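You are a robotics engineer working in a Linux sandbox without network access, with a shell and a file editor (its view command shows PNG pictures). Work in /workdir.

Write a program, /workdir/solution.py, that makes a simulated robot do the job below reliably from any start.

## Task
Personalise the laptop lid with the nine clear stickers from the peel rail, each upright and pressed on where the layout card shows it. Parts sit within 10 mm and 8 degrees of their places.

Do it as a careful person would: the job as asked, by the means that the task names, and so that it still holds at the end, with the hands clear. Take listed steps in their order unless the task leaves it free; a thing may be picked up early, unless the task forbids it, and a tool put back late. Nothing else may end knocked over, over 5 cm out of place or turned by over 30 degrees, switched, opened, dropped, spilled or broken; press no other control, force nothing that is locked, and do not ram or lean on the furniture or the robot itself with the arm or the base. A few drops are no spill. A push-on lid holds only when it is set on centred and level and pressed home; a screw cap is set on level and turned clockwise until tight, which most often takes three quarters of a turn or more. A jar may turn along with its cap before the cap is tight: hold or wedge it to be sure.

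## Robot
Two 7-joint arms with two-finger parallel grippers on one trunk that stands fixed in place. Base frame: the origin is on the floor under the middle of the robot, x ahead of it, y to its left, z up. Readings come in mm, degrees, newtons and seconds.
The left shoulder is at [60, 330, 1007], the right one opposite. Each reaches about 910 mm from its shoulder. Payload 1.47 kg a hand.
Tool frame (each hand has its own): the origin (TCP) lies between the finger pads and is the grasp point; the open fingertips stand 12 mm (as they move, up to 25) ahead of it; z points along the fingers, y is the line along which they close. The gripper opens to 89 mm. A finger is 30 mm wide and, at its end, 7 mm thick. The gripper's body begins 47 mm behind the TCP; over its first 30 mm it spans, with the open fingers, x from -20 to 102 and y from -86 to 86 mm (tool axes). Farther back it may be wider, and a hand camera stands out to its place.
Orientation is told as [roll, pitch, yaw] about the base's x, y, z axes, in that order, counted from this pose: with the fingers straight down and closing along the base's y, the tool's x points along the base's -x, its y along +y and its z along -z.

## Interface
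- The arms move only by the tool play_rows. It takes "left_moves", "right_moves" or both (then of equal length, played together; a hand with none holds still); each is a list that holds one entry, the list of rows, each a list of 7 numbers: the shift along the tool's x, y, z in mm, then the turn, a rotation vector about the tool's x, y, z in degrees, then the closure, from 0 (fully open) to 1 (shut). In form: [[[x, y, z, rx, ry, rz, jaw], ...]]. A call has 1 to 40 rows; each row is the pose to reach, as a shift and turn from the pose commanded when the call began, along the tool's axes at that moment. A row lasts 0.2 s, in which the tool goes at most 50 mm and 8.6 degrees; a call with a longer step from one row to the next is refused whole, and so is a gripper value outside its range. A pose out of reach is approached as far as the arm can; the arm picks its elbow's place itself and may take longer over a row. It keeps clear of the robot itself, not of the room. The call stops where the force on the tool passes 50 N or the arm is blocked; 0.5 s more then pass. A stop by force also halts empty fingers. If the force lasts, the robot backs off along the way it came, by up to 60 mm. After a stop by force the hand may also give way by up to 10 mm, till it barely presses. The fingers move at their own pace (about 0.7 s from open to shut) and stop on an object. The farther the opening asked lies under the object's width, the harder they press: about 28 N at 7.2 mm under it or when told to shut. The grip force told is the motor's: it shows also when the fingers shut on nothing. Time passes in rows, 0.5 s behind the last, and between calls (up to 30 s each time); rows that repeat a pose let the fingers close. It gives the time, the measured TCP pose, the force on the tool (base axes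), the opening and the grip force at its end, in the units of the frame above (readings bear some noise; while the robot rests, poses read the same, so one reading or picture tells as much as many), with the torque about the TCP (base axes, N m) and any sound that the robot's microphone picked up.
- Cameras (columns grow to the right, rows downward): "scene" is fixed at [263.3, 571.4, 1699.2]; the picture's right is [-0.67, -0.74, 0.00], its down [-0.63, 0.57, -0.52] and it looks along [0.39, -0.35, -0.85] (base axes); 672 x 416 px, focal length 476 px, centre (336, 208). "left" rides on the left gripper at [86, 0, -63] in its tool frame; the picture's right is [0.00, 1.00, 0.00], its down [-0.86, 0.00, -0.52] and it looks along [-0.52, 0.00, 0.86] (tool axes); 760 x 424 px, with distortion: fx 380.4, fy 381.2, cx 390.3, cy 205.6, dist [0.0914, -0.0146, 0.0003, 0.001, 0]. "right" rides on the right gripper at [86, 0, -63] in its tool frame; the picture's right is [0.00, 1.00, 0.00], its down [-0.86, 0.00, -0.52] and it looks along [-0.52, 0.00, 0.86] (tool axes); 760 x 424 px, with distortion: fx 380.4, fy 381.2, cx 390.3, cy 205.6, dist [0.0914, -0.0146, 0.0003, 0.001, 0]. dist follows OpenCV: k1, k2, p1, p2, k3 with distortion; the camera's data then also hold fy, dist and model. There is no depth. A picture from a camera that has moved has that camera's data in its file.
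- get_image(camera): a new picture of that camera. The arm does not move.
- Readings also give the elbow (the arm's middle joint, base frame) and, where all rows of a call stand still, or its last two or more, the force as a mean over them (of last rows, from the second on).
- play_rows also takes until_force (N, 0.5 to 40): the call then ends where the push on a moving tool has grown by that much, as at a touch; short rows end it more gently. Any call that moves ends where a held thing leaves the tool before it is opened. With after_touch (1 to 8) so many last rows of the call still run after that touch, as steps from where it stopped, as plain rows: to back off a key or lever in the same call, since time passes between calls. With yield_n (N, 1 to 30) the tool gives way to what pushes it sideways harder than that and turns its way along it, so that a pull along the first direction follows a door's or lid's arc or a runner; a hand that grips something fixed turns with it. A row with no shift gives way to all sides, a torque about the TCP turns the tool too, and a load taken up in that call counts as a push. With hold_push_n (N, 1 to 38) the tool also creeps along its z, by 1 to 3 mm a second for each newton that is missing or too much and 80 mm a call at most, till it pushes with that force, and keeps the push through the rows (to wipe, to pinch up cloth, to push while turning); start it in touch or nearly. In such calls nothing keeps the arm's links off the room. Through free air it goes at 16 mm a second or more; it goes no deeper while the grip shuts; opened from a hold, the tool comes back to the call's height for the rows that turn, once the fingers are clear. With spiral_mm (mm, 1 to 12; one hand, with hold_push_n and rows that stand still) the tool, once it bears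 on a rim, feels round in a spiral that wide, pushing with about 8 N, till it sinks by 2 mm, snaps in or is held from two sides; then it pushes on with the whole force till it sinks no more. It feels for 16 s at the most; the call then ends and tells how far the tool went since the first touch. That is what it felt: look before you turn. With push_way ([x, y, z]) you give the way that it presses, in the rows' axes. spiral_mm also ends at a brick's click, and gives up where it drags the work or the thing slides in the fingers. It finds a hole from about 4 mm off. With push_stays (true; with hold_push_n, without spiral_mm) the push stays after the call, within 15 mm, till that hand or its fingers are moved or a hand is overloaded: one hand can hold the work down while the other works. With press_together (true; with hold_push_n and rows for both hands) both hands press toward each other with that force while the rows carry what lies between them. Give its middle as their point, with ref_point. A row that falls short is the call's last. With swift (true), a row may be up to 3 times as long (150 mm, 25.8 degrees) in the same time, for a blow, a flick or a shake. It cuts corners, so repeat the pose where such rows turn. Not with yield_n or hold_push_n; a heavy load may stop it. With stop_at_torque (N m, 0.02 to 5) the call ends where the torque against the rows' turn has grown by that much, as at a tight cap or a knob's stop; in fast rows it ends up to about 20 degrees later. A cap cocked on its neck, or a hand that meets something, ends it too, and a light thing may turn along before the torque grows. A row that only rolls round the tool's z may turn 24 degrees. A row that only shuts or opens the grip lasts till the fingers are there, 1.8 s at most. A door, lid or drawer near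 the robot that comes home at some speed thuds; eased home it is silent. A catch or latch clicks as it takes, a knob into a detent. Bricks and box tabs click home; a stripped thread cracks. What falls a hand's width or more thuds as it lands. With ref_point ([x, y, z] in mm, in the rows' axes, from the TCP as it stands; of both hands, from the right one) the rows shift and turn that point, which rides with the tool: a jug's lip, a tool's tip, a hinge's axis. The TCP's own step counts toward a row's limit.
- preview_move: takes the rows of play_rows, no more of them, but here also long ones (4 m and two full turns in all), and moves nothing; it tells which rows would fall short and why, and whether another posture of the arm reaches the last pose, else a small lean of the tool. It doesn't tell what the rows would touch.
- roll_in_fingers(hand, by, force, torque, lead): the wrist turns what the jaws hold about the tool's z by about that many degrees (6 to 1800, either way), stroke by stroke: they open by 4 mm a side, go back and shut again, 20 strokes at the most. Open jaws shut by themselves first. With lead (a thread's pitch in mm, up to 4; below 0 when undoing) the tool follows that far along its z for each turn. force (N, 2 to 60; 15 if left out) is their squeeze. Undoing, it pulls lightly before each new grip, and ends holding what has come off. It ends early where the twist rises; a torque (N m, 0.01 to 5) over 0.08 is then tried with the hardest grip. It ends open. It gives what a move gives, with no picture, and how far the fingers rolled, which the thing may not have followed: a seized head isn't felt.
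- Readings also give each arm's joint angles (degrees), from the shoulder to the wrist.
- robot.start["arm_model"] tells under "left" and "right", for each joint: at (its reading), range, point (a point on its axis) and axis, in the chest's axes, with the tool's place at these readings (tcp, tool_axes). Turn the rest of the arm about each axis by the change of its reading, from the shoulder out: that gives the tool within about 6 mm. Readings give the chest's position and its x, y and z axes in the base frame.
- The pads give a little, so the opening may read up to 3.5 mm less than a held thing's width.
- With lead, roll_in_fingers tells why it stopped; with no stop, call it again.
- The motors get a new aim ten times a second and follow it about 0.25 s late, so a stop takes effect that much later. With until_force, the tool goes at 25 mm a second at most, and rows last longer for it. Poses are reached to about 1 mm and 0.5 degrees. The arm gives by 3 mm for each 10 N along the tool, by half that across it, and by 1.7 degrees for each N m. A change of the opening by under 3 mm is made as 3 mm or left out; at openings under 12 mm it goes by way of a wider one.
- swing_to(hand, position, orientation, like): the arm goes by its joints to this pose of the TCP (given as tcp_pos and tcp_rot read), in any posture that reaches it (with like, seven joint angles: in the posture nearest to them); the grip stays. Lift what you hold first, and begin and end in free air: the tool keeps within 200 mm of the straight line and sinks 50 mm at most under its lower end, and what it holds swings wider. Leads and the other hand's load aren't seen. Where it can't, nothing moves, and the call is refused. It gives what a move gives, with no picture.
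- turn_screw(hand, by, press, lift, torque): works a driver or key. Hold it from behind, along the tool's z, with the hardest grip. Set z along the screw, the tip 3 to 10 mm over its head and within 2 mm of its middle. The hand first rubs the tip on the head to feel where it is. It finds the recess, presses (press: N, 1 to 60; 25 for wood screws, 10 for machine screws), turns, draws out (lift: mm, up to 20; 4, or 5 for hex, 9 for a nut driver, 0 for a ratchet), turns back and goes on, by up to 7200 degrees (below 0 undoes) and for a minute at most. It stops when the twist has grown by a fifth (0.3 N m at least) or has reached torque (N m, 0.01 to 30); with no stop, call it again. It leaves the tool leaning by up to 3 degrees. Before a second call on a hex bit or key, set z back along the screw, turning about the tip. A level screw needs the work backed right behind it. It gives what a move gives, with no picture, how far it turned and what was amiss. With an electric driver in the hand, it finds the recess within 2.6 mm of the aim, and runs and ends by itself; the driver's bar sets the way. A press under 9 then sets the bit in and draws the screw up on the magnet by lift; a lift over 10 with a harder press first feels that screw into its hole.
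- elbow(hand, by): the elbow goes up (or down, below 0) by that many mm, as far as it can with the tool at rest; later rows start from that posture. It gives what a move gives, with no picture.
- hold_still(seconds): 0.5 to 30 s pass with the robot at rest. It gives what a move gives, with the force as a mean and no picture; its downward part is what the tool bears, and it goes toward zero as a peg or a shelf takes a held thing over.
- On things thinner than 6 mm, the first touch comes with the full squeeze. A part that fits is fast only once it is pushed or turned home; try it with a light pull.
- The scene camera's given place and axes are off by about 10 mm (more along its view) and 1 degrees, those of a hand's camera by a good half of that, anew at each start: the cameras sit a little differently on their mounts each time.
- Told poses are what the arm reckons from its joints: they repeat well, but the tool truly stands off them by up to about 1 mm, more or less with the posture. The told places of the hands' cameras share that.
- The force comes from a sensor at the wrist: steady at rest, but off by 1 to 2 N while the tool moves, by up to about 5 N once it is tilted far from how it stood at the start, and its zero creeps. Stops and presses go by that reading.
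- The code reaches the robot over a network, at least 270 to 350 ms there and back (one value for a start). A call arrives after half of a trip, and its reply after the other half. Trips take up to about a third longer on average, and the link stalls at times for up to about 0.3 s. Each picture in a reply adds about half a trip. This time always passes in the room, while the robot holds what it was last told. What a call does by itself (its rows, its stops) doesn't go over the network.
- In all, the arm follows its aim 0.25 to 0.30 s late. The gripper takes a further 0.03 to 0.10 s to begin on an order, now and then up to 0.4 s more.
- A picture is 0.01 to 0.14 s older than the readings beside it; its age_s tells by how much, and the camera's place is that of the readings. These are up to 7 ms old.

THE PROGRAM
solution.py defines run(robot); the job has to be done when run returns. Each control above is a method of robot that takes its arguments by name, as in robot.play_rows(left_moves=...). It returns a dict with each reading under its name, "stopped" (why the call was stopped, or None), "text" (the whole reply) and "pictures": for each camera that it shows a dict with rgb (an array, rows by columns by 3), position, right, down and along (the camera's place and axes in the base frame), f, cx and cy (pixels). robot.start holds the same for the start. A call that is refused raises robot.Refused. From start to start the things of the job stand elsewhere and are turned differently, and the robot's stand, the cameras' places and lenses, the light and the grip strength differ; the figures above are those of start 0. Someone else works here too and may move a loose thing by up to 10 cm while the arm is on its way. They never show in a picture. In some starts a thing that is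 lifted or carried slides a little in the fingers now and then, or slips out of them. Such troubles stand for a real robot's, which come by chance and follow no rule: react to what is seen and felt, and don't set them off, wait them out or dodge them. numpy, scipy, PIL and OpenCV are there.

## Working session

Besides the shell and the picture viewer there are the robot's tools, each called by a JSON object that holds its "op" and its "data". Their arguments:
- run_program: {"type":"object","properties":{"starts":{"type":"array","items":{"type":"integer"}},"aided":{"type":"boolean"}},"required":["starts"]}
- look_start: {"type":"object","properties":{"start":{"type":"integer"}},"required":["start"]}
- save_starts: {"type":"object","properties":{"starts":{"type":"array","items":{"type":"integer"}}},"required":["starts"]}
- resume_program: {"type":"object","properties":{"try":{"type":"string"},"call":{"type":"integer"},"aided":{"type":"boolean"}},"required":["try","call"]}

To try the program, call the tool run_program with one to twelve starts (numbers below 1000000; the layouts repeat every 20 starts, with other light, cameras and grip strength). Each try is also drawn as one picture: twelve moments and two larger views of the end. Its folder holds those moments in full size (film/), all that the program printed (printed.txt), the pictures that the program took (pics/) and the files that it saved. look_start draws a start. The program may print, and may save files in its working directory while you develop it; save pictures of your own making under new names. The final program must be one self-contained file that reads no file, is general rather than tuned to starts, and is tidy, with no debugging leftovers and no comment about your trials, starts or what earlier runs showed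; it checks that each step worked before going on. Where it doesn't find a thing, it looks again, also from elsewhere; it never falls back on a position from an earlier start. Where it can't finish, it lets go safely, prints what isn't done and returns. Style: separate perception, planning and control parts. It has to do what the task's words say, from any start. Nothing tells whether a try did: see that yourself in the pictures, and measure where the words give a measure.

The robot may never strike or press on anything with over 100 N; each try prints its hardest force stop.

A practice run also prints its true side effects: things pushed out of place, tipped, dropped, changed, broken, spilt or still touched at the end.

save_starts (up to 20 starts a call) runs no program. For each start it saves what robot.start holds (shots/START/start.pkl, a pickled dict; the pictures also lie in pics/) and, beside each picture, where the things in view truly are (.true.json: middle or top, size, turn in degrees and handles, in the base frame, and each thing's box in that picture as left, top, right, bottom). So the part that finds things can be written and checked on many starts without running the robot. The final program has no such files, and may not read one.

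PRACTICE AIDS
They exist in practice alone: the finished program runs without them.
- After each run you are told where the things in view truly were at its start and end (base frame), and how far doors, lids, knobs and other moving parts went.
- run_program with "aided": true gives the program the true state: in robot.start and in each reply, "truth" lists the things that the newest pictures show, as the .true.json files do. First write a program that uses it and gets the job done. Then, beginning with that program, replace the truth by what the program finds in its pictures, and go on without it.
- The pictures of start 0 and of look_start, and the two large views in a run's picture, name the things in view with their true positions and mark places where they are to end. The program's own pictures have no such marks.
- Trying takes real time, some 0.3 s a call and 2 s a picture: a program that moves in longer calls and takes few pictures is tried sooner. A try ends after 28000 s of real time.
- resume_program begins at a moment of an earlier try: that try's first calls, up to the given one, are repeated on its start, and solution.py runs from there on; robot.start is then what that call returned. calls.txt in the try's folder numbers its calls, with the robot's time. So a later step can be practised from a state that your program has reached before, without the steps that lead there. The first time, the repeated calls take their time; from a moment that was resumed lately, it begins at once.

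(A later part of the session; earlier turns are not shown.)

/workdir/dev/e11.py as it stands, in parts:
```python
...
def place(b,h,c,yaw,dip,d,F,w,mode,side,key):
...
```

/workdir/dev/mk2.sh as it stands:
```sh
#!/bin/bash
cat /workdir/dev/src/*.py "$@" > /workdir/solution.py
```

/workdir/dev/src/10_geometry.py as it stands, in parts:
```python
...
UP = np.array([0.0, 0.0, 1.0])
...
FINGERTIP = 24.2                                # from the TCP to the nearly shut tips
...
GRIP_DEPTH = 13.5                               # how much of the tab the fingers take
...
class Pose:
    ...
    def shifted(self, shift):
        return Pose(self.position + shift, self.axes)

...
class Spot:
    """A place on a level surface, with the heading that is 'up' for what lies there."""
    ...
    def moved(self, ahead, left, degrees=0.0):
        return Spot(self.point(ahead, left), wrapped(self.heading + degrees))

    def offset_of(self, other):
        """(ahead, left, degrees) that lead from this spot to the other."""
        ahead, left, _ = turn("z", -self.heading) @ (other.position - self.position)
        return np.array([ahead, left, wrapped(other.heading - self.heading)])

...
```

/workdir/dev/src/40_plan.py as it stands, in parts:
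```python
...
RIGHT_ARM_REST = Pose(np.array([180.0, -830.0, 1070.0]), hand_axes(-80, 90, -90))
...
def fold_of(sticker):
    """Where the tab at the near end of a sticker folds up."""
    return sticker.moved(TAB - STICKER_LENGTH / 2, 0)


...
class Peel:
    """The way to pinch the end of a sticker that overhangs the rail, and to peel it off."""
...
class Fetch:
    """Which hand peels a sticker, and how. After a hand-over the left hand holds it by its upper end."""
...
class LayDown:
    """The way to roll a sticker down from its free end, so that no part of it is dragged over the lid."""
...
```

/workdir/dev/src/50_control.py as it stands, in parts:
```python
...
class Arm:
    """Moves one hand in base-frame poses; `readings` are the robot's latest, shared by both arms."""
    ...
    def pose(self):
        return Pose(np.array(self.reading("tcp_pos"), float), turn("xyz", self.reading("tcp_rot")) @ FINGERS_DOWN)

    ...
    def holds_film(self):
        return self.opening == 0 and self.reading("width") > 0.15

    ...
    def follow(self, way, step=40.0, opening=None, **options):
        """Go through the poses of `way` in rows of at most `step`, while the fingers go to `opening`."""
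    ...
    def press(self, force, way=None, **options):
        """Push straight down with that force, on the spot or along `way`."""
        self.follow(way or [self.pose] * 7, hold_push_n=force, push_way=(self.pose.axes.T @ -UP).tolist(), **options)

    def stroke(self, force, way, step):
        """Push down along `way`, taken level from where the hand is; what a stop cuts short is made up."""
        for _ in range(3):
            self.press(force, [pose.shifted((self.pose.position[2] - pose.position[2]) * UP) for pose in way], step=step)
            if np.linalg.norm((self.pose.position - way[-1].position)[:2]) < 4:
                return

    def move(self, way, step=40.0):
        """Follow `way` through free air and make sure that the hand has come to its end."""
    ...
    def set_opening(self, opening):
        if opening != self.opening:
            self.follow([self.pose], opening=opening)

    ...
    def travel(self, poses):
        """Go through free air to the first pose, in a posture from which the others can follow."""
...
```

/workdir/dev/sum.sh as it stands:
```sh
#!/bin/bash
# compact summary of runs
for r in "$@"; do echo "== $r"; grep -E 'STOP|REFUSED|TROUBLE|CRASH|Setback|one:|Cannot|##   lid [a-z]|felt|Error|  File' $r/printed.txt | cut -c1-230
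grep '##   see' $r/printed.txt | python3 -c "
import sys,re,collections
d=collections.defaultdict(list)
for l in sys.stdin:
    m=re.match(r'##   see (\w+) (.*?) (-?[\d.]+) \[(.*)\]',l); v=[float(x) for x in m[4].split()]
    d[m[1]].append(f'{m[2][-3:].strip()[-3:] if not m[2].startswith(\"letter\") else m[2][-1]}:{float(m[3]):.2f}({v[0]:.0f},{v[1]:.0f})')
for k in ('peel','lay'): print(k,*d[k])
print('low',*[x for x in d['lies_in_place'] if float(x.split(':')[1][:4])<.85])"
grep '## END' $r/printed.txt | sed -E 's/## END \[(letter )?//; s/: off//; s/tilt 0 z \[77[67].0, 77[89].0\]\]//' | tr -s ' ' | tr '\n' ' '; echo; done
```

{"op": "run_program", "data": {"starts": [8,16,6,4,3,14], "aided": true}}

```text
start 8: the program ran to its end; ended at 647 s after 304 calls; force stops 0; side effects: none; picture: runs/023_start8/film.png
truly, at the start (base frame, mm): laptop middle [645.0, 335.0, 753.0], turned 90.0 degrees; clear letter n sticker middle [483.0, 64.0, 810.0], turned -90.0 degrees; clear sun sticker middle [483.0, 14.0, 810.0], turned -90.0 degrees; clear letter d sticker middle [483.0, -36.0, 810.0], turned -90.0 degrees; clear letter r sticker middle [483.0, -86.0, 810.0], turned -90.0 degrees; clear fir sticker middle [482.0, -136.0, 810.0], turned -90.0 degrees; clear letter e sticker middle [482.0, -186.0, 810.0], turned -90.0 degrees; clear letter o sticker middle [482.0, -236.0, 810.0], turned -90.0 degrees; clear mountain sticker middle [482.0, -286.0, 810.0], turned -90.0 degrees; clear letter i sticker middle [482.0, -336.0, 810.0], turned -90.0 degrees; sticker peel rail middle [520.0, -136.0, 775.0], turned -90.0 degrees; laptop lid middle [646.0, 335.0, 772.0], turned to -0.0 degrees (shut 0.0, open 100.0); motorbike sticker middle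 [666.0, 357.0, 778.0], turned -81.0 degrees
truly, at the end (base frame, mm): laptop middle [645.0, 335.0, 753.0], turned 90.0 degrees; clear letter n sticker middle [570.0, 207.0, 778.0], turned -90.0 degrees; clear sun sticker middle [726.0, 219.0, 778.0], turned -90.0 degrees; clear letter d sticker middle [566.0, 378.0, 778.0], turned -89.0 degrees; clear letter r sticker middle [566.0, 462.0, 778.0], turned -90.0 degrees; clear fir sticker middle [676.0, 469.0, 778.0], turned -90.0 degrees; clear letter e sticker middle [566.0, 334.0, 778.0], turned -90.0 degrees; clear letter o sticker middle [565.0, 251.0, 778.0], turned -90.0 degrees; clear mountain sticker middle [650.0, 218.0, 778.0], turned -90.0 degrees; clear letter i sticker middle [565.0, 419.0, 778.0], turned -90.0 degrees; laptop lid middle [646.0, 335.0, 772.0], turned to -0.0 degrees (shut 0.0, open 100.0); motorbike sticker middle [666.0, 357.0, 778.0], turned -81.0 degrees; printer tray extension middle [894.0, 194.0, 766.0], slid to 0.0 (shut 0.0, open 82.0); printer paper flap middle [890.0, 176.0, 763.0], turned to 90.0 degrees (shut 0.0, open 90.0); backing paper scrap middle [861.0, 257.0, 740.0], its own corners [[813.0, 249.0, 740.0], [833.0, 227.0, 740.0], [866.0, 221.0, 740.0], [877.0, 299.0, 740.0]], 100% lying open; layout card middle [869.0, 441.0, 829.0], turned -92.0 degrees
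truly, parts that move: laptop lid turns from 0 (shut) to 100 (open) degrees: -0 at the start, -0 to 0.1 on the way, -0 at the end; printer power button slides from 0 (shut) to 2 (open) mm: -0 at the start, -0 to -0 on the way, -0 at the end; printer tray extension slides from 0 (shut) to 82 (open) mm: 0 at the start, 0 to 0 on the way, 0 at the end; printer paper flap turns from 0 (shut) to 90 (open) degrees: 90 at the start, 90 to 90 on the way, 90 at the end; printer copy button slides from 0 (shut) to 2 (open) mm: -0 at the start, -0 to -0 on the way, -0 at the end; printer scan button slides from 0 (shut) to 2 (open) mm: -0 at the start, -0 to -0 on the way, -0 at the end; printer test button slides from 0 (shut) to 2 (open) mm: -0 at the start, -0 to -0 on the way, -0 at the end

start 16: the program ran to its end; ended at 732 s after 324 calls; force stops 0; side effects: none; picture: runs/023_start16/film.png
truly, at the start (base frame, mm): laptop middle [695.0, 235.0, 753.0], turned 90.0 degrees; clear letter n sticker middle [650.0, -26.0, 810.0], turned -96.0 degrees; clear sun sticker middle [644.0, -76.0, 810.0], turned -96.0 degrees; clear letter d sticker middle [638.0, -126.0, 810.0], turned -96.0 degrees; clear letter r sticker middle [633.0, -175.0, 810.0], turned -96.0 degrees; clear fir sticker middle [627.0, -225.0, 810.0], turned -96.0 degrees; clear letter e sticker middle [621.0, -275.0, 810.0], turned -96.0 degrees; clear letter o sticker middle [616.0, -324.0, 810.0], turned -96.0 degrees; clear mountain sticker middle [610.0, -374.0, 810.0], turned -96.0 degrees; clear letter i sticker middle [604.0, -424.0, 810.0], turned -96.0 degrees; sticker peel rail middle [664.0, -229.0, 775.0], turned -96.0 degrees
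truly, at the end (base frame, mm): laptop middle [695.0, 235.0, 753.0], turned 90.0 degrees; clear letter n sticker middle [618.0, 106.0, 778.0], turned -90.0 degrees; clear sun sticker middle [767.0, 118.0, 778.0], turned -90.0 degrees; clear letter d sticker middle [621.0, 278.0, 778.0], turned -90.0 degrees; clear letter r sticker middle [623.0, 363.0, 778.0], turned -90.0 degrees; clear fir sticker middle [728.0, 371.0, 778.0], turned -90.0 degrees; clear letter e sticker middle [617.0, 236.0, 778.0], turned -90.0 degrees; clear letter o sticker middle [617.0, 153.0, 778.0], turned -90.0 degrees; clear mountain sticker middle [702.0, 121.0, 778.0], turned -90.0 degrees; clear letter i sticker middle [618.0, 322.0, 778.0], turned -90.0 degrees; motorbike sticker middle [716.0, 257.0, 778.0], turned -81.0 degrees; laptop lid middle [696.0, 235.0, 772.0], turned to -0.0 degrees (shut 0.0, open 100.0)
truly, parts that move: laptop lid turns from 0 (shut) to 100 (open) degrees: -0 at the start, -0 to -0 on the way, -0 at the end; printer tray extension slides from 0 (shut) to 82 (open) mm: 0 at the start, 0 to 0 on the way, 0 at the end; printer paper flap turns from 0 (shut) to 90 (open) degrees: 90 at the start, 90 to 90 on the way, 90 at the end; printer power button slides from 0 (shut) to 2 (open) mm: -0 at the start, -0 to -0 on the way, -0 at the end; printer copy button slides from 0 (shut) to 2 (open) mm: -0 at the start, -0 to -0 on the way, -0 at the end; printer scan button slides from 0 (shut) to 2 (open) mm: -0 at the start, -0 to -0 on the way, -0 at the end; printer test button slides from 0 (shut) to 2 (open) mm: -0 at the start, -0 to -0 on the way, -0 at the end

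start 6: the program ran to its end; ended at 716 s after 329 calls; force stops 0; side effects: none; picture: runs/023_start6/film.png
truly, at the start (base frame, mm): laptop middle [695.0, 285.0, 753.0], turned 90.0 degrees; clear letter n sticker middle [561.0, 6.0, 810.0], turned -81.0 degrees; clear sun sticker middle [569.0, -43.0, 810.0], turned -81.0 degrees; clear letter d sticker middle [577.0, -93.0, 810.0], turned -81.0 degrees; clear letter r sticker middle [586.0, -142.0, 810.0], turned -81.0 degrees; clear fir sticker middle [594.0, -191.0, 810.0], turned -81.0 degrees; clear letter e sticker middle [602.0, -241.0, 810.0], turned -81.0 degrees; clear letter o sticker middle [610.0, -290.0, 810.0], turned -81.0 degrees; clear mountain sticker middle [618.0, -339.0, 810.0], turned -81.0 degrees; clear letter i sticker middle [627.0, -389.0, 810.0], turned -81.0 degrees; sticker peel rail middle [631.0, -185.0, 775.0], turned -81.0 degrees; laptop lid middle [696.0, 285.0, 772.0], turned to -0.0 degrees (shut 0.0, open 100.0); motorbike sticker middle [716.0, 307.0, 778.0], turned -81.0 degrees
truly, at the end (base frame, mm): laptop middle [695.0, 285.0, 753.0], turned 90.0 degrees; clear letter n sticker middle [617.0, 159.0, 778.0], turned -91.0 degrees; clear sun sticker middle [764.0, 169.0, 778.0], turned -90.0 degrees; clear letter d sticker middle [617.0, 328.0, 778.0], turned -90.0 degrees; clear letter r sticker middle [617.0, 413.0, 778.0], turned -90.0 degrees; clear fir sticker middle [727.0, 420.0, 778.0], turned -90.0 degrees; clear letter e sticker middle [617.0, 285.0, 778.0], turned -90.0 degrees; clear letter o sticker middle [617.0, 200.0, 778.0], turned -90.0 degrees; clear mountain sticker middle [701.0, 168.0, 778.0], turned -90.0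 degrees; clear letter i sticker middle [616.0, 368.0, 778.0], turned -90.0 degrees; laptop lid middle [696.0, 285.0, 772.0], turned to -0.0 degrees (shut 0.0, open 100.0); motorbike sticker middle [715.0, 307.0, 778.0], turned -81.0 degrees; printer tray extension middle [944.0, 144.0, 766.0], slid to 0.0 (shut 0.0, open 82.0); printer paper flap middle [940.0, 126.0, 763.0], turned to 90.0 degrees (shut 0.0, open 90.0); backing paper scrap middle [911.0, 207.0, 740.0], its own corners [[863.0, 199.0, 740.0], [883.0, 177.0, 740.0], [916.0, 171.0, 740.0], [927.0, 249.0, 740.0]], 100% lying open
truly, parts that move: laptop lid turns from 0 (shut) to 100 (open) degrees: -0 at the start, -0 to -0 on the way, -0 at the end; printer tray extension slides from 0 (shut) to 82 (open) mm: 0 at the start, 0 to 0 on the way, 0 at the end; printer paper flap turns from 0 (shut) to 90 (open) degrees: 90 at the start, 90 to 90 on the way, 90 at the end; printer power button slides from 0 (shut) to 2 (open) mm: -0 at the start, -0 to -0 on the way, -0 at the end; printer copy button slides from 0 (shut) to 2 (open) mm: -0 at the start, -0 to -0 on the way, -0 at the end; printer scan button slides from 0 (shut) to 2 (open) mm: -0 at the start, -0 to -0 on the way, -0 at the end

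start 4: the program ran to its end; ended at 687 s after 319 calls; force stops 0; side effects: none; picture: runs/023_start4/film.png
truly, at the start (base frame, mm): laptop middle [645.0, 185.0, 753.0], turned 90.0 degrees; clear letter n sticker middle [563.0, -40.0, 810.0], turned -98.0 degrees; clear sun sticker middle [557.0, -90.0, 810.0], turned -98.0 degrees; clear letter d sticker middle [550.0, -140.0, 810.0], turned -98.0 degrees; clear letter r sticker middle [543.0, -189.0, 810.0], turned -98.0 degrees; clear fir sticker middle [537.0, -239.0, 810.0], turned -98.0 degrees; clear letter e sticker middle [530.0, -288.0, 810.0], turned -98.0 degrees; clear letter o sticker middle [524.0, -338.0, 810.0], turned -98.0 degrees; clear mountain sticker middle [517.0, -387.0, 810.0], turned -98.0 degrees; clear letter i sticker middle [510.0, -437.0, 810.0], turned -98.0 degrees; laptop lid middle [646.0, 185.0, 772.0], turned to -0.0 degrees (shut 0.0, open 100.0); motorbike sticker middle [666.0, 207.0, 778.0], turned -81.0 degrees; sticker peel rail middle [574.0, -244.0, 775.0], turned -98.0 degrees
truly, at the end (base frame, mm): laptop middle [645.0, 185.0, 753.0], turned 90.0 degrees; clear letter n sticker middle [566.0, 58.0, 778.0], turned -90.0 degrees; clear sun sticker middle [717.0, 70.0, 778.0], turned -90.0 degrees; clear letter d sticker middle [567.0, 228.0, 778.0], turned -89.0 degrees; clear letter r sticker middle [567.0, 312.0, 778.0], turned -90.0 degrees; clear fir sticker middle [676.0, 320.0, 778.0], turned -90.0 degrees; clear letter e sticker middle [566.0, 185.0, 778.0], turned -90.0 degrees; clear letter o sticker middle [568.0, 102.0, 778.0], turned -90.0 degrees; clear mountain sticker middle [651.0, 70.0, 778.0], turned -90.0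 degrees; clear letter i sticker middle [565.0, 269.0, 778.0], turned -90.0 degrees; laptop lid middle [646.0, 185.0, 772.0], turned to -0.0 degrees (shut 0.0, open 100.0); motorbike sticker middle [666.0, 207.0, 778.0], turned -81.0 degrees
truly, parts that move: laptop lid turns from 0 (shut) to 100 (open) degrees: -0 at the start, -0 to -0 on the way, -0 at the end; printer tray extension slides from 0 (shut) to 82 (open) mm: 0 at the start, 0 to 0 on the way, 0 at the end; printer paper flap turns from 0 (shut) to 90 (open) degrees: 90 at the start, 90 to 90 on the way, 90 at the end; printer power button slides from 0 (shut) to 2 (open) mm: -0 at the start, -0 to -0 on the way, -0 at the end; printer copy button slides from 0 (shut) to 2 (open) mm: -0 at the start, -0 to -0 on the way, -0 at the end; printer scan button slides from 0 (shut) to 2 (open) mm: -0 at the start, -0 to -0 on the way, -0 at the end; printer test button slides from 0 (shut) to 2 (open) mm: -0 at the start, -0 to -0 on the way, -0 at the end; printer stop button slides from 0 (shut) to 2 (open) mm: -0 at the start, -0 to -0 on the way, -0 at the end

start 3: the program ran to its end; ended at 698 s after 316 calls; force stops 0; side effects: none; picture: runs/023_start3/film.png
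truly, at the start (base frame, mm): laptop middle [695.0, 335.0, 753.0], turned 90.0 degrees; clear letter n sticker middle [637.0, 38.0, 810.0], turned -100.0 degrees; clear sun sticker middle [628.0, -11.0, 810.0], turned -100.0 degrees; clear letter d sticker middle [619.0, -61.0, 810.0], turned -100.0 degrees; clear letter r sticker middle [610.0, -110.0, 810.0], turned -100.0 degrees; clear fir sticker middle [601.0, -159.0, 810.0], turned -100.0 degrees; clear letter e sticker middle [592.0, -208.0, 810.0], turned -100.0 degrees; clear letter o sticker middle [584.0, -257.0, 810.0], turned -100.0 degrees; clear mountain sticker middle [575.0, -307.0, 810.0], turned -100.0 degrees; clear letter i sticker middle [566.0, -356.0, 810.0], turned -100.0 degrees; sticker peel rail middle [638.0, -166.0, 775.0], turned -100.0 degrees; laptop lid middle [696.0, 335.0, 772.0], turned to -0.0 degrees (shut 0.0, open 100.0); motorbike sticker middle [716.0, 357.0, 778.0], turned -81.0 degrees
truly, at the end (base frame, mm): laptop middle [695.0, 335.0, 753.0], turned 90.0 degrees; clear letter n sticker middle [616.0, 208.0, 778.0], turned -90.0 degrees; clear sun sticker middle [767.0, 219.0, 778.0], turned -91.0 degrees; clear letter d sticker middle [615.0, 379.0, 778.0], turned -90.0 degrees; clear letter r sticker middle [614.0, 463.0, 778.0], turned -91.0 degrees; clear fir sticker middle [727.0, 473.0, 778.0], turned -90.0 degrees; clear letter e sticker middle [616.0, 336.0, 778.0], turned -90.0 degrees; clear letter o sticker middle [617.0, 253.0, 778.0], turned -91.0 degrees; clear mountain sticker middle [701.0, 220.0, 778.0], turned -90.0 degrees; clear letter i sticker middle [617.0, 419.0, 778.0], turned -90.0 degrees; motorbike sticker middle [716.0, 357.0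, 778.0], turned -81.0 degrees; laptop lid middle [696.0, 335.0, 772.0], turned to -0.0 degrees (shut 0.0, open 100.0)
truly, parts that move: laptop lid turns from 0 (shut) to 100 (open) degrees: -0 at the start, -0 to -0 on the way, -0 at the end; printer tray extension slides from 0 (shut) to 82 (open) mm: 0 at the start, 0 to 0 on the way, 0 at the end; printer paper flap turns from 0 (shut) to 90 (open) degrees: 90 at the start, 90 to 90 on the way, 90 at the end; printer power button slides from 0 (shut) to 2 (open) mm: -0 at the start, -0 to -0 on the way, -0 at the end; printer copy button slides from 0 (shut) to 2 (open) mm: -0 at the start, -0 to -0 on the way, -0 at the end; printer scan button slides from 0 (shut) to 2 (open) mm: -0 at the start, -0 to -0 on the way, -0 at the end; printer test button slides from 0 (shut) to 2 (open) mm: -0 at the start, -0 to -0 on the way, -0 at the end

start 14: the program ran to its end; ended at 742 s after 336 calls; force stops 1, the hardest at 50 N; side effects: none; picture: runs/023_start14/film.png
truly, at the start (base frame, mm): laptop middle [695.0, 285.0, 753.0], turned 90.0 degrees; clear letter n sticker middle [576.0, 11.0, 810.0], turned -78.0 degrees; clear sun sticker middle [586.0, -38.0, 810.0], turned -78.0 degrees; clear letter d sticker middle [596.0, -87.0, 810.0], turned -78.0 degrees; clear letter r sticker middle [606.0, -136.0, 810.0], turned -78.0 degrees; clear fir sticker middle [616.0, -185.0, 810.0], turned -78.0 degrees; clear letter e sticker middle [626.0, -234.0, 810.0], turned -78.0 degrees; clear letter o sticker middle [636.0, -283.0, 810.0], turned -78.0 degrees; clear mountain sticker middle [646.0, -332.0, 810.0], turned -78.0 degrees; clear letter i sticker middle [656.0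, -381.0, 810.0], turned -78.0 degrees; sticker peel rail middle [653.0, -177.0, 775.0], turned -78.0 degrees; laptop lid middle [696.0, 285.0, 772.0], turned to -0.0 degrees (shut 0.0, open 100.0); motorbike sticker middle [716.0, 307.0, 778.0], turned -81.0 degrees
truly, at the end (base frame, mm): laptop middle [695.0, 285.0, 753.0], turned 90.0 degrees; clear letter n sticker middle [616.0, 160.0, 778.0], turned -91.0 degrees; clear sun sticker middle [765.0, 170.0, 778.0], turned -90.0 degrees; clear letter d sticker middle [618.0, 331.0, 778.0], turned -90.0 degrees; clear letter r sticker middle [618.0, 413.0, 778.0], turned -90.0 degrees; clear fir sticker middle [728.0, 421.0, 778.0], turned -90.0 degrees; clear letter e sticker middle [619.0, 286.0, 778.0], turned -91.0 degrees; clear letter o sticker middle [618.0, 199.0, 778.0], turned -90.0 degrees; clear mountain sticker middle [703.0, 171.0, 778.0], turned -91.0 degrees; clear letter i sticker middle [616.0, 369.0, 778.0], turned -90.0 degrees; laptop lid middle [696.0, 285.0, 772.0], turned to -0.0 degrees (shut 0.0, open 100.0); motorbike sticker middle [715.0, 307.0, 778.0], turned -81.0 degrees
truly, parts that move: laptop lid turns from 0 (shut) to 100 (open) degrees: -0 at the start, -0 to -0 on the way, -0 at the end; printer tray extension slides from 0 (shut) to 82 (open) mm: 0 at the start, 0 to 0 on the way, 0 at the end; printer paper flap turns from 0 (shut) to 90 (open) degrees: 90 at the start, 90 to 90 on the way, 90 at the end; printer power button slides from 0 (shut) to 2 (open) mm: -0 at the start, -0 to -0 on the way, -0 at the end; printer copy button slides from 0 (shut) to 2 (open) mm: -0 at the start, -0 to -0 on the way, -0 at the end; printer scan button slides from 0 (shut)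 to 2 (open) mm: -0 at the start, -0 to -0 on the way, -0 at the end; printer test button slides from 0 (shut) to 2 (open) mm: -0 at the start, -0 to -0 on the way, -0 at the end; printer stop button slides from 0 (shut) to 2 (open) mm: -0 at the start, -0 to -0 on the way, -0 at the end
```

```bash
cd /workdir; dev/sum.sh runs/023_*; grep -E 'sun|letter n' runs/023_start8/printed.txt | tail -22 | cut -c1-150;  grep -E 'letter r|letter d' runs/023_start16/printed.txt | grep -E '## (lay|rel|rub)' | cut -c1-150
```

```text
== runs/023_start14
##   felt [715.5 311.8 778.5] [715.5 311.8 777.3]
##   STOP call 198 play_rows stopped in row 3 (left hand): the force on the tool passed its limit at 50 N (the readings are from after the stop); the commanded pose is now the measured one ['hold_push_n', 'push_way'] clock: 458.1 
##   REFUSED call 272 swing_to right [   5.   -5.  -11.  141.   81.   90. -137.] it found no way there; nothing moved
##   REFUSED call 274 swing_to right [   5.   -5.  -11.  141.   81.   90. -137.] it found no way there; nothing moved
Done: all 9 stickers are pressed on where the card shows them.
peel i:0.98(2,0) ain:0.99(1,0) o:0.97(0,1) e:0.97(-1,-0) fir:0.98(-1,-0) r:0.96(-1,-0) d:0.98(-0,0) sun:0.85(-1,1) n:0.97(-1,0)
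lay i:0.96(-2,0) ain:0.95(-0,-5) ain:0.95(0,1) o:0.96(0,-2) e:0.86(2,2) fir:0.51(1,-2) r:0.88(1,0) d:0.87(1,3) sun:0.92(-1,0) n:0.87(1,2)
low n:0.83(2,1) r:0.54(2,-0) i:0.72(9,-1) ain:0.65(6,2) n:0.48(-7,1) o:0.64(1,-3) o:0.77(2,-4)
fir [1.6 0.6 0. ]  sun [-0.2 0.9 0. ]  mountain [ 1. 1.9 -1. ]  r [2. 1.2 0. ]  i [ 0. -0.5 0. ]  d [2. 4. 0.]  e [ 3. 2. -1.]  o [ 2. -1.7 0. ]  n [ 0. 2.5 -1. ]  
== runs/023_start16
##   felt [711.1 257.7 779.7] [711.1 257.7 778.7]
##   REFUSED call 83 swing_to right [   5.   -5.  -11.  141.   81.   90. -137.] it found no way there; nothing moved
##   REFUSED call 260 swing_to right [   5.   -5.  -11.  141.   81.   90. -137.] it found no way there; nothing moved
##   lid hover_over 1083 [ 0.1 -1.5  0. ]
Done: all 9 stickers are pressed on where the card shows them.
peel i:0.99(0,-1) ain:0.99(0,-1) o:0.98(-1,0) e:0.98(-2,0) fir:0.99(-1,0) r:0.98(-2,0) d:0.99(-2,0) sun:0.94(-0,-1) n:0.98(-1,0)
lay i:0.97(1,2) ain:0.87(-1,-1) o:0.90(1,1) e:0.88(0,1) fir:0.76(0,-0) r:0.82(1,0) d:0.82(1,0) sun:0.91(1,-2) n:0.86(2,-1)
low i:0.78(4,2) r:0.62(7,1) ain:0.63(5,1) n:0.56(-5,-2) o:0.83(-0,1)
fir [1.6 0.6 0. ]  sun [ 1.8 -1.1 0. ]  mountain [0. 1.9 0. ]  r [7. 1.2 0. ]  i [2. 2.5 0. ]  d [5. 1. 0.]  e [1. 2. 0.]  o [1. 2.3 0. ]  n [ 2. -1.5 0. ]  
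== runs/023_start3
##   felt [716.6 362.6 779. ] [716.6 362.6 777.8]
##   REFUSED call 165 swing_to left [  1.  16.  -2. 103.   1.  46. -91.] it found no way there; nothing moved
##   STOP call 230 play_rows stopped in row 2 (left hand): the held thing left the tool; the commanded pose is now the measured one ['hold_push_n', 'push_way'] clock: 509.6 left_tcp_pos: [615.9, 377.4, 803.3] left_tcp_rot: [5.3, 0
##   REFUSED call 252 swing_to right [   5.   -5.  -11.  141.   81.   90. -137.] it found no way there; nothing moved
##   REFUSED call 261 swing_to left [  6.  11.  -6. 113.   2.  36. -92.] it found no way there; nothing moved
Done: all 9 stickers are pressed on where the card shows them.
peel i:0.98(-0,-0) ain:0.99(0,0) o:0.98(-0,0) e:0.99(-0,0) fir:0.99(-0,-0) r:0.98(-1,-0) d:0.98(-0,0) sun:0.93(-0,-1) n:0.98(-1,0)
lay i:0.93(0,-1) ain:0.89(0,-1) o:0.92(-0,0) e:0.88(-0,2) fir:0.80(-1,1) r:0.89(0,1) d:0.90(-1,-0) sun:0.87(-1,-1) n:0.89(-0,1)
low o:0.82(2,0) n:0.80(2,-0) r:0.52(-3,1) i:0.77(1,-1) ain:0.67(3,0) o:0.67(-1,1) n:0.51(-6,-0) o:0.80(0,0)
fir [0.6 2.6 0. ]  sun [ 1.8 -0.1 -1. ]  mountain [-1. 0.9 0. ]  r [-2. 1.2 -1. ]  i [ 1. -0.5 0. ]  d [-1. 2. 0.]  e [0. 2. 0.]  o [ 1. 2.3 -1. ]  n [0. 0.5 0. ]  
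== runs/023_start4
##   felt [658.2 212.6 778.4] [658.2 212.6 777.9]
##   lid hover_over 1083 None
##   lid tick_off 988 None
##   STOP call 207 play_rows stopped in row 6 (left hand): the held thing left the tool; the commanded pose is now the measured one ['hold_push_n', 'push_way'] clock: 449.7 left_tcp_pos: [559.2, 311.6, 804.0] left_tcp_rot: [4.0, 0
##   REFUSED call 255 swing_to right [   5.   -5.  -11.  141.   81.   90. -137.] it found no way there; nothing moved
##   STOP call 269 play_rows stopped in row 11 (left hand): the force on the tool changed by as much as was asked; the commanded pose now lies on the row's line, as far along as the tool got ['until_force'] clock: 585.0 left_tcp_p
Done: all 9 stickers are pressed on where the card shows them.
peel i:0.99(1,-1) ain:0.99(0,-1) o:0.98(-0,-0) e:0.98(-0,-0) fir:0.99(0,-0) r:0.98(-0,0) d:0.98(-0,-0) sun:0.92(0,-1) n:0.98(-0,0)
lay i:0.97(-2,-1) ain:0.89(-1,-3) o:0.90(0,-0) e:0.88(0,0) fir:0.75(3,-3) r:0.86(0,-1) d:0.88(0,0) sun:0.80(1,1) n:0.88(0,-0)
low i:0.83(1,-2) ain:0.77(2,-0) r:0.68(1,-0) e:0.77(1,-0) n:0.51(-9,-0) o:0.79(0,-0) e:0.69(0,-1)
fir [-0.4 -0.4 0. ]  sun [1.8 0.9 0. ]  mountain [-1. 0.9 0. ]  r [1. 0.2 0. ]  i [-1. -0.5 0. ]  d [1. 1. 1.]  e [0. 1. 0.]  o [2. 1.3 0. ]  n [0. 0.5 0. ]  
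== runs/023_start6
##   felt [707.7 309.4 778.3] [707.7 309.4 778.5]
##   REFUSED call 266 swing_to right [   5.   -5.  -11.  141.   81.   90. -137.] it found no way there; nothing moved
Done: all 9 stickers are pressed on where the card shows them.
peel i:0.99(0,-0) ain:0.99(-1,0) o:0.98(-1,-0) e:0.98(-1,0) fir:0.99(-1,0) r:0.97(-1,0) d:0.98(-1,-0) sun:0.92(-2,-1) n:0.98(-1,-0)
lay i:0.97(-1,-2) ain:0.93(-1,-4) o:0.96(-0,-0) e:0.88(0,1) fir:0.85(-0,-1) r:0.85(-0,-1) d:0.89(0,0) sun:0.92(-1,-1) n:0.89(0,0)
low ain:0.66(4,-1) i:0.81(2,-2) r:0.62(1,1) n:0.55(-8,0) o:0.79(-1,-2)
fir [ 0.6 -0.4 0. ]  sun [-1.2 -0.1 0. ]  mountain [-1. -1.1 0. ]  r [1. 1.2 0. ]  i [ 0. -1.5 0. ]  d [1. 1. 0.]  e [1. 1. 0.]  o [ 1. -0.7 0. ]  n [ 1. 1.5 -1. ]  
== runs/023_start8
##   felt [657.8 363.6 779.4] [657.8 363.6 778.1]
##   REFUSED call 84 swing_to right [   5.   -5.  -11.  141.   81.   90. -137.] it found no way there; nothing moved
##   REFUSED call 85 swing_to right [  11.  -20.  -14.  153.  -32.   52. -134.] it found no way there; nothing moved
##   lid hover_over 1083 None
##   lid tick_off 988 None
Done: all 9 stickers are pressed on where the card shows them.
peel i:0.99(0,-0) ain:0.99(-0,0) o:0.98(0,-0) e:0.98(1,-0) fir:0.98(1,-0) r:0.98(1,-0) d:0.98(0,-0) sun:0.96(0,-0) n:0.97(-1,-0)
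lay i:0.96(-1,0) ain:0.96(-1,-3) o:0.91(-1,-2) e:0.89(-0,-0) fir:0.84(2,-3) r:0.89(0,-1) d:0.89(0,0) sun:0.88(-0,-1) n:0.89(1,-1)
low ain:0.72(3,-2) r:0.82(-1,0) o:0.76(-4,-1) n:0.54(-6,-1)
fir [-0.4 -1.4 0. ]  sun [10.8 -0.1 0. ]  mountain [-2. -1.1 0. ]  r [0. 0.2 0. ]  i [-1. -0.5 0. ]  d [0. 1. 1.]  e [0. 0. 0.]  o [-1. 0.3 0. ]  n [ 4. -0.5 0. ]  
##    sun [481.5  15.1 810.5] 0.0 [-1.5  1.1  0. ]
##    letter n [481.5  65.4 810.5] 0.0 [-1.5  1.4  0. ]
##   see peel sun 0.96 [ 0.2 -0.   0. ]
## peel call 253 t 548.7 w 0.4 38.0 [sun: off [-244.2 -205.1    0. ] tilt 31 z [907.0, 934.0]]
##   see lay sun 0.88 [-0.4 -1.2  0. ]
## lay call 260 t 562.3 w 0.4 38.0 [sun: off [ 7.8 -0.1  0. ] tilt 2 z [778.0, 796.0]]
## release call 265 t 572.5 w 0.0 38.0 [sun: off [10.8 -0.1  0. ] tilt 0 z [777.0, 778.0]]
## rub_down call 270 t 585.4 w 0.0 38.0 [sun: off [10.8 -0.1  0. ] tilt 0 z [777.0, 778.0]]
##   see lies_in_place sun 0.98 [10.  -0.7  0. ]
##   see peel letter n 0.97 [-0.6 -0.3  0. ]
## peel call 279 t 600.4 w 0.4 38.0 [letter n: off [ -97.  -144.5    0. ] tilt 31 z [906.0, 933.0]]
##   see lay letter n 0.89 [ 0.8 -1.1  0. ]
## lay call 287 t 613.7 w 0.4 38.0 [letter n: off [ 8.  -0.5  0. ] tilt 7 z [778.0, 797.0]]
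## release call 292 t 624.1 w 0.0 38.0 [letter n: off [ 4.  -0.5  0. ] tilt 0 z [777.0, 778.0]]
## rub_down call 297 t 636.9 w 0.0 38.0 [letter n: off [ 4.  -0.5  0. ] tilt 0 z [777.0, 778.0]]
##   see lies_in_place letter n 0.9 [ 4.8 -1.   0. ]
## search_lid call 301 t 641.7 w 0.0 38.0 [letter n: off [ 4.  -0.5  0. ] tilt 0 z [777.0, 778.0]]
##   see lies_in_place sun 1.0 [ 9.5 -0.4  0. ]
##   see lies_in_place letter n 0.54 [-5.8 -1.4 -6. ]
##   see lies_in_place letter n 1.0 [ 2.3 -0.8  0. ]
## END [sun: off [10.8 -0.1  0. ] tilt 0 z [777.0, 778.0]]
## END [letter n: off [ 4.  -0.5  0. ] tilt 0 z [777.0, 778.0]]
## lay call 209 t 477.9 w 0.3 38.1 [letter r: off [9.  1.2 0. ] tilt 18 z [777.0, 800.0]]
## release call 215 t 490.6 w 0.0 38.1 [letter r: off [7.  1.2 0. ] tilt 0 z [777.0, 778.0]]
## rub_down call 220 t 504.0 w 0.0 38.1 [letter r: off [7.  1.2 0. ] tilt 0 z [777.0, 778.0]]
## lay call 236 t 532.6 w 0.3 38.1 [letter d: off [9. 1. 0.] tilt 18 z [777.0, 800.0]]
## release call 242 t 545.0 w 0.0 38.1 [letter d: off [5. 1. 0.] tilt 0 z [777.0, 778.0]]
## rub_down call 247 t 559.2 w 0.0 38.1 [letter d: off [5. 1. 0.] tilt 0 z [777.0, 778.0]]
```

```bash
cd /workdir/dev; cat > exp.py <<'E'

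np.set_printoptions(precision=0,suppress=True,linewidth=200)
class X:
    keys=['letter n','sun','letter d','letter r','fir','letter e','letter o','mountain','letter i']
    def __init__(s,robot):
        s.rd=rd=dict(robot.start); s.L=Arm(robot,'left',rd); s.R=Arm(robot,'right',rd); s.T={}
        r=s.tr('sticker peel rail'); s.id=int(r['centre'][1])
        s.rail=Spot(np.array(r['centre'])*[1,1,0]+810*UP,r['yaw']+90); s.lap=np.array(s.tr('laptop')['centre'],float)
        s.R.travel([RIGHT_ARM_REST])
    def tr(s,k):
        s.T.update({t['name']:t for t in s.rd['truth']}); return s.T[k]
    def pick(s,i,depth,dip):
        L=s.L; s.k=f'clear {s.keys[i]} sticker'; sp=Spot(np.array(s.tr(s.k)['centre'],float),s.rail.heading); s.dip=dip
        way=Peel(sp.moved(depth-GRIP_DEPTH,0),30,90); L.set_opening(38); L.travel(way.key_poses); L.move([way.ready]+way.approach); L.set_opening(0); L.move(way.lift)
        s.place=Spot(np.array([s.lap[0]-(76 if i<7 else 15),s.lap[1]-130+45*(i%7),777.7]),0)
        lay=LayDown(s.place,Fetch('left',30,90),dip,s.place)
        L.travel([lay.hover.shifted(30*UP)]+lay.key_poses[1:]); L.move([lay.hover]+lay.roll[:2]); L.follow(lay.roll[2:],until_force=12)
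        s.log=[f'({depth},{dip})']; return lay
    def st(s,tag=''):
        t=s.tr(s.k); o=s.place.offset_of(Spot(np.array(t['centre'],float),t['yaw']+90)); L=s.L; tip=L.pose.position+FINGERTIP*L.pose.axes[:,2]; f=s.rd['left_wrist_force']
        s.log.append(f"{tag}({o[0]:.0f},{o[1]:.0f},{o[2]:.0f}) t{t['tilt']:.0f} top{t['foot_top_z'][1]-778:.0f} tip{tip[0]-fold_of(s.place).position[0]:.0f},{tip[2]-777.7:.1f} F{f[0]:.0f},{f[1]:.0f},{f[2]:.0f}"+(' STOP:'+s.rd['stopped'][29:50] if s.rd['stopped'] else ''))
    def out(s): print('##',' | '.join(s.log),flush=True)
E
cat > e14.py <<'E'
SETS={-111:[(13,95,12),(13,95,25),(13,110,12),(13,120,12),(16,95,12),(16,105,12),(16,120,12)],
      -110:[(13,95,4),(13,115,6),(13,125,6),(15,110,6),(15,115,6),(17,100,6),(11,125,12)]}
def run(robot):
    x=X(robot); L=x.L
    for i,(depth,dip,F) in enumerate(SETS[x.id]):
      try:
        lay=x.pick(i,depth,dip); x.log.append(f'F{F}')
        L.press(F,[L.pose]*12); x.st('tack')
        p=L.pose; L.follow([p.shifted((F*.65+2)*UP)]*3); x.st('up')
        p=L.pose; L.follow([p.shifted(np.array([0,6.,0]))]*3,step=2); x.st('side')
        L.follow([p]*3,step=2)
        L.press(12); L.press(12,[L.pose.shifted(6*lay.ahead)]*4,opening=16); L.stroke(8,[lay.down.shifted(-26*lay.ahead)],3)
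        L.follow([L.pose.shifted(24*UP-5*lay.ahead)],step=8); L.set_opening(0); x.st('end'); x.out()
        if L.holds_film(): break
        L.move([lay.hover.shifted(30*UP)])
      except Exception as e: print('##',repr(e)); break
    print('\n'*3000)
E
./mk2.sh exp.py e14.py
```

```text
(no output)
```

{"op": "run_program", "data": {"starts": [0,5], "aided": true}}

```text
start 0: the program ran to its end; ended at 131 s after 57 calls; force stops 0; side effects: cut d is still touched; picture: runs/024_start0/film.png
truly, at the start (base frame, mm): laptop middle [645.0, 335.0, 753.0], turned 90.0 degrees; clear letter n sticker middle [603.0, 90.0, 810.0], turned -93.0 degrees; clear sun sticker middle [600.0, 41.0, 810.0], turned -93.0 degrees; clear letter d sticker middle [597.0, -9.0, 810.0], turned -93.0 degrees; clear letter r sticker middle [594.0, -59.0, 810.0], turned -93.0 degrees; clear fir sticker middle [591.0, -109.0, 810.0], turned -93.0 degrees; clear letter e sticker middle [588.0, -159.0, 810.0], turned -93.0 degrees; clear letter o sticker middle [585.0, -209.0, 810.0], turned -93.0 degrees; clear mountain sticker middle [582.0, -259.0, 810.0], turned -93.0 degrees; clear letter i sticker middle [579.0, -309.0, 810.0], turned -93.0 degrees; sticker peel rail middle [628.0, -111.0, 775.0], turned -93.0 degrees
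truly, at the end (base frame, mm): laptop middle [645.0, 335.0, 753.0], turned 90.0 degrees; clear letter n sticker middle [568.0, 205.0, 778.0], turned -90.0 degrees; clear sun sticker middle [571.0, 250.0, 778.0], turned -90.0 degrees; clear letter d sticker middle [527.0, 295.0, 799.0], turned -90.0 degrees; clear letter r sticker middle [594.0, -59.0, 810.0], turned -93.0 degrees; clear fir sticker middle [591.0, -109.0, 810.0], turned -93.0 degrees; clear letter e sticker middle [588.0, -159.0, 810.0], turned -93.0 degrees; clear letter o sticker middle [585.0, -209.0, 810.0], turned -93.0 degrees; clear mountain sticker middle [582.0, -259.0, 810.0], turned -93.0 degrees; clear letter i sticker middle [579.0, -309.0, 810.0], turned -93.0 degrees; laptop lid middle [646.0, 335.0, 772.0], turned to -0.0 degrees (shut 0.0, open 100.0); motorbike sticker middle [666.0, 357.0, 778.0], turned -81.0 degrees; backing paper scrap middle [861.0, 257.0, 740.0], its own corners [[813.0, 249.0, 740.0], [833.0, 227.0, 740.0], [866.0, 221.0, 740.0], [877.0, 299.0, 740.0]], 100% lying open; printer tray extension middle [894.0, 194.0, 766.0], slid to 0.0 (shut 0.0, open 82.0); printer paper flap middle [890.0, 176.0, 763.0], turned to 90.0 degrees (shut 0.0, open 90.0); layout card middle [905.0, 442.0, 829.0], turned -89.0 degrees
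truly, parts that move: printer power button slides from 0 (shut) to 2 (open) mm: -0 at the start, -0 to -0 on the way, -0 at the end; laptop lid turns from 0 (shut) to 100 (open) degrees: -0 at the start, -0 to -0 on the way, -0 at the end; printer copy button slides from 0 (shut) to 2 (open) mm: -0 at the start, -0 to -0 on the way, -0 at the end; printer scan button slides from 0 (shut) to 2 (open) mm: -0 at the start, -0 to -0 on the way, -0 at the end; printer paper flap turns from 0 (shut) to 90 (open) degrees: 90 at the start, 90 to 90 on the way, 90 at the end; printer tray extension slides from 0 (shut) to 82 (open) mm: 0 at the start, 0 to 0 on the way, 0 at the end; printer test button slides from 0 (shut) to 2 (open) mm: -0 at the start, -0 to -0 on the way, -0 at the end

start 5: the program ran to its end; ended at 59 s after 24 calls; force stops 0; side effects: cut sun is still touched; picture: runs/024_start5/film.png
truly, at the start (base frame, mm): laptop middle [645.0, 335.0, 753.0], turned 90.0 degrees; clear letter n sticker middle [616.0, 93.0, 810.0], turned -105.0 degrees; clear sun sticker middle [603.0, 45.0, 810.0], turned -105.0 degrees; clear letter d sticker middle [590.0, -4.0, 810.0], turned -105.0 degrees; clear letter r sticker middle [578.0, -52.0, 810.0], turned -105.0 degrees; clear fir sticker middle [565.0, -100.0, 810.0], turned -105.0 degrees; clear letter e sticker middle [552.0, -149.0, 810.0], turned -105.0 degrees; clear letter o sticker middle [539.0, -197.0, 810.0], turned -105.0 degrees; clear mountain sticker middle [526.0, -245.0, 810.0], turned -105.0 degrees; clear letter i sticker middle [513.0, -293.0, 810.0], turned -105.0 degrees; sticker peel rail middle [601.0, -110.0, 775.0], turned -105.0 degrees; laptop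 lid middle [646.0, 335.0, 772.0], turned to -0.0 degrees (shut 0.0, open 100.0); motorbike sticker middle [666.0, 357.0, 778.0], turned -81.0 degrees
truly, at the end (base frame, mm): laptop middle [645.0, 335.0, 753.0], turned 90.0 degrees; clear letter n sticker middle [570.0, 205.0, 778.0], turned -90.0 degrees; clear sun sticker middle [592.0, 49.0, 921.0], turned -104.0 degrees; clear letter d sticker middle [590.0, -4.0, 810.0], turned -105.0 degrees; clear letter r sticker middle [577.0, -52.0, 810.0], turned -105.0 degrees; clear fir sticker middle [564.0, -100.0, 810.0], turned -105.0 degrees; sticker peel rail middle [601.0, -110.0, 775.0], turned -105.0 degrees; laptop lid middle [646.0, 335.0, 772.0], turned to -0.0 degrees (shut 0.0, open 100.0); motorbike sticker middle [665.0, 357.0, 778.0], turned -81.0 degrees; backing of the hello sticker middle [772.0, -160.0, 740.0], turned -77.0 degrees; clear hello sticker middle [774.0, -169.0, 740.0], turned -77.0 degrees; printer paper flap middle [890.0, 176.0, 763.0], turned to 90.0 degrees (shut 0.0, open 90.0); printer tray extension middle [894.0, 194.0, 766.0], slid to 0.0 (shut 0.0, open 82.0); backing paper scrap middle [861.0, 257.0, 740.0], its own corners [[813.0, 249.0, 740.0], [833.0, 227.0, 740.0], [866.0, 221.0, 740.0], [877.0, 299.0, 740.0]], 100% lying open
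truly, parts that move: laptop lid turns from 0 (shut) to 100 (open) degrees: -0 at the start, -0 to -0 on the way, -0 at the end; printer paper flap turns from 0 (shut) to 90 (open) degrees: 90 at the start, 90 to 90 on the way, 90 at the end; printer tray extension slides from 0 (shut) to 82 (open) mm: 0 at the start, 0 to 0 on the way, 0 at the end
```

```bash
cd /workdir; for r in runs/024_*; do echo $r; grep '##' $r/printed.txt; done
```

```text
runs/024_start0
## (13,95) | F12 | tack(9,1,0) t0 top17 tip1,3.7 F-4,2,12 | up(8,0,0) t13 top21 tip-0,7.6 F0,-0,0 | side(8,7,0) t15 top22 tip0,7.9 F0,1,0 | end(-1,0,0) t0 top0 tip-33,19.5 F0,-0,0
## (13,95) | F25 | tack(8,0,0) t0 top17 tip0,3.6 F-11,2,24 | up(9,0,0) t22 top24 tip2,10.2 F3,-1,-1 | side(7,6,0) t20 top23 tip-0,9.3 F-0,0,0 | end(2,0,0) t0 top0 tip-32,19.6 F0,-0,0
## (13,110) | F12 | tack(-13,0,0) t179 top16 tip3,3.2 F-2,0,11 | up(-13,0,0) t165 top21 tip2,7.7 F1,0,2 | side(-14,5,0) t165 top21 tip2,7.8 F0,-1,2 | end(-42,0,0) t111 top43 tip-34,23.9 F-0,-0,0
runs/024_start5
## (13,95) | F4 | tack(9,0,0) t0 top17 tip1,4.3 F-1,0,4 | up(9,0,0) t10 top20 tip1,7.3 F-0,1,0 | side(8,7,0) t11 top20 tip1,7.2 F-0,1,0 | end(1,0,0) t0 top0 tip-33,19.9 F-0,1,-0
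## OutOfReach("a pose is out of the left arm's reach")
```

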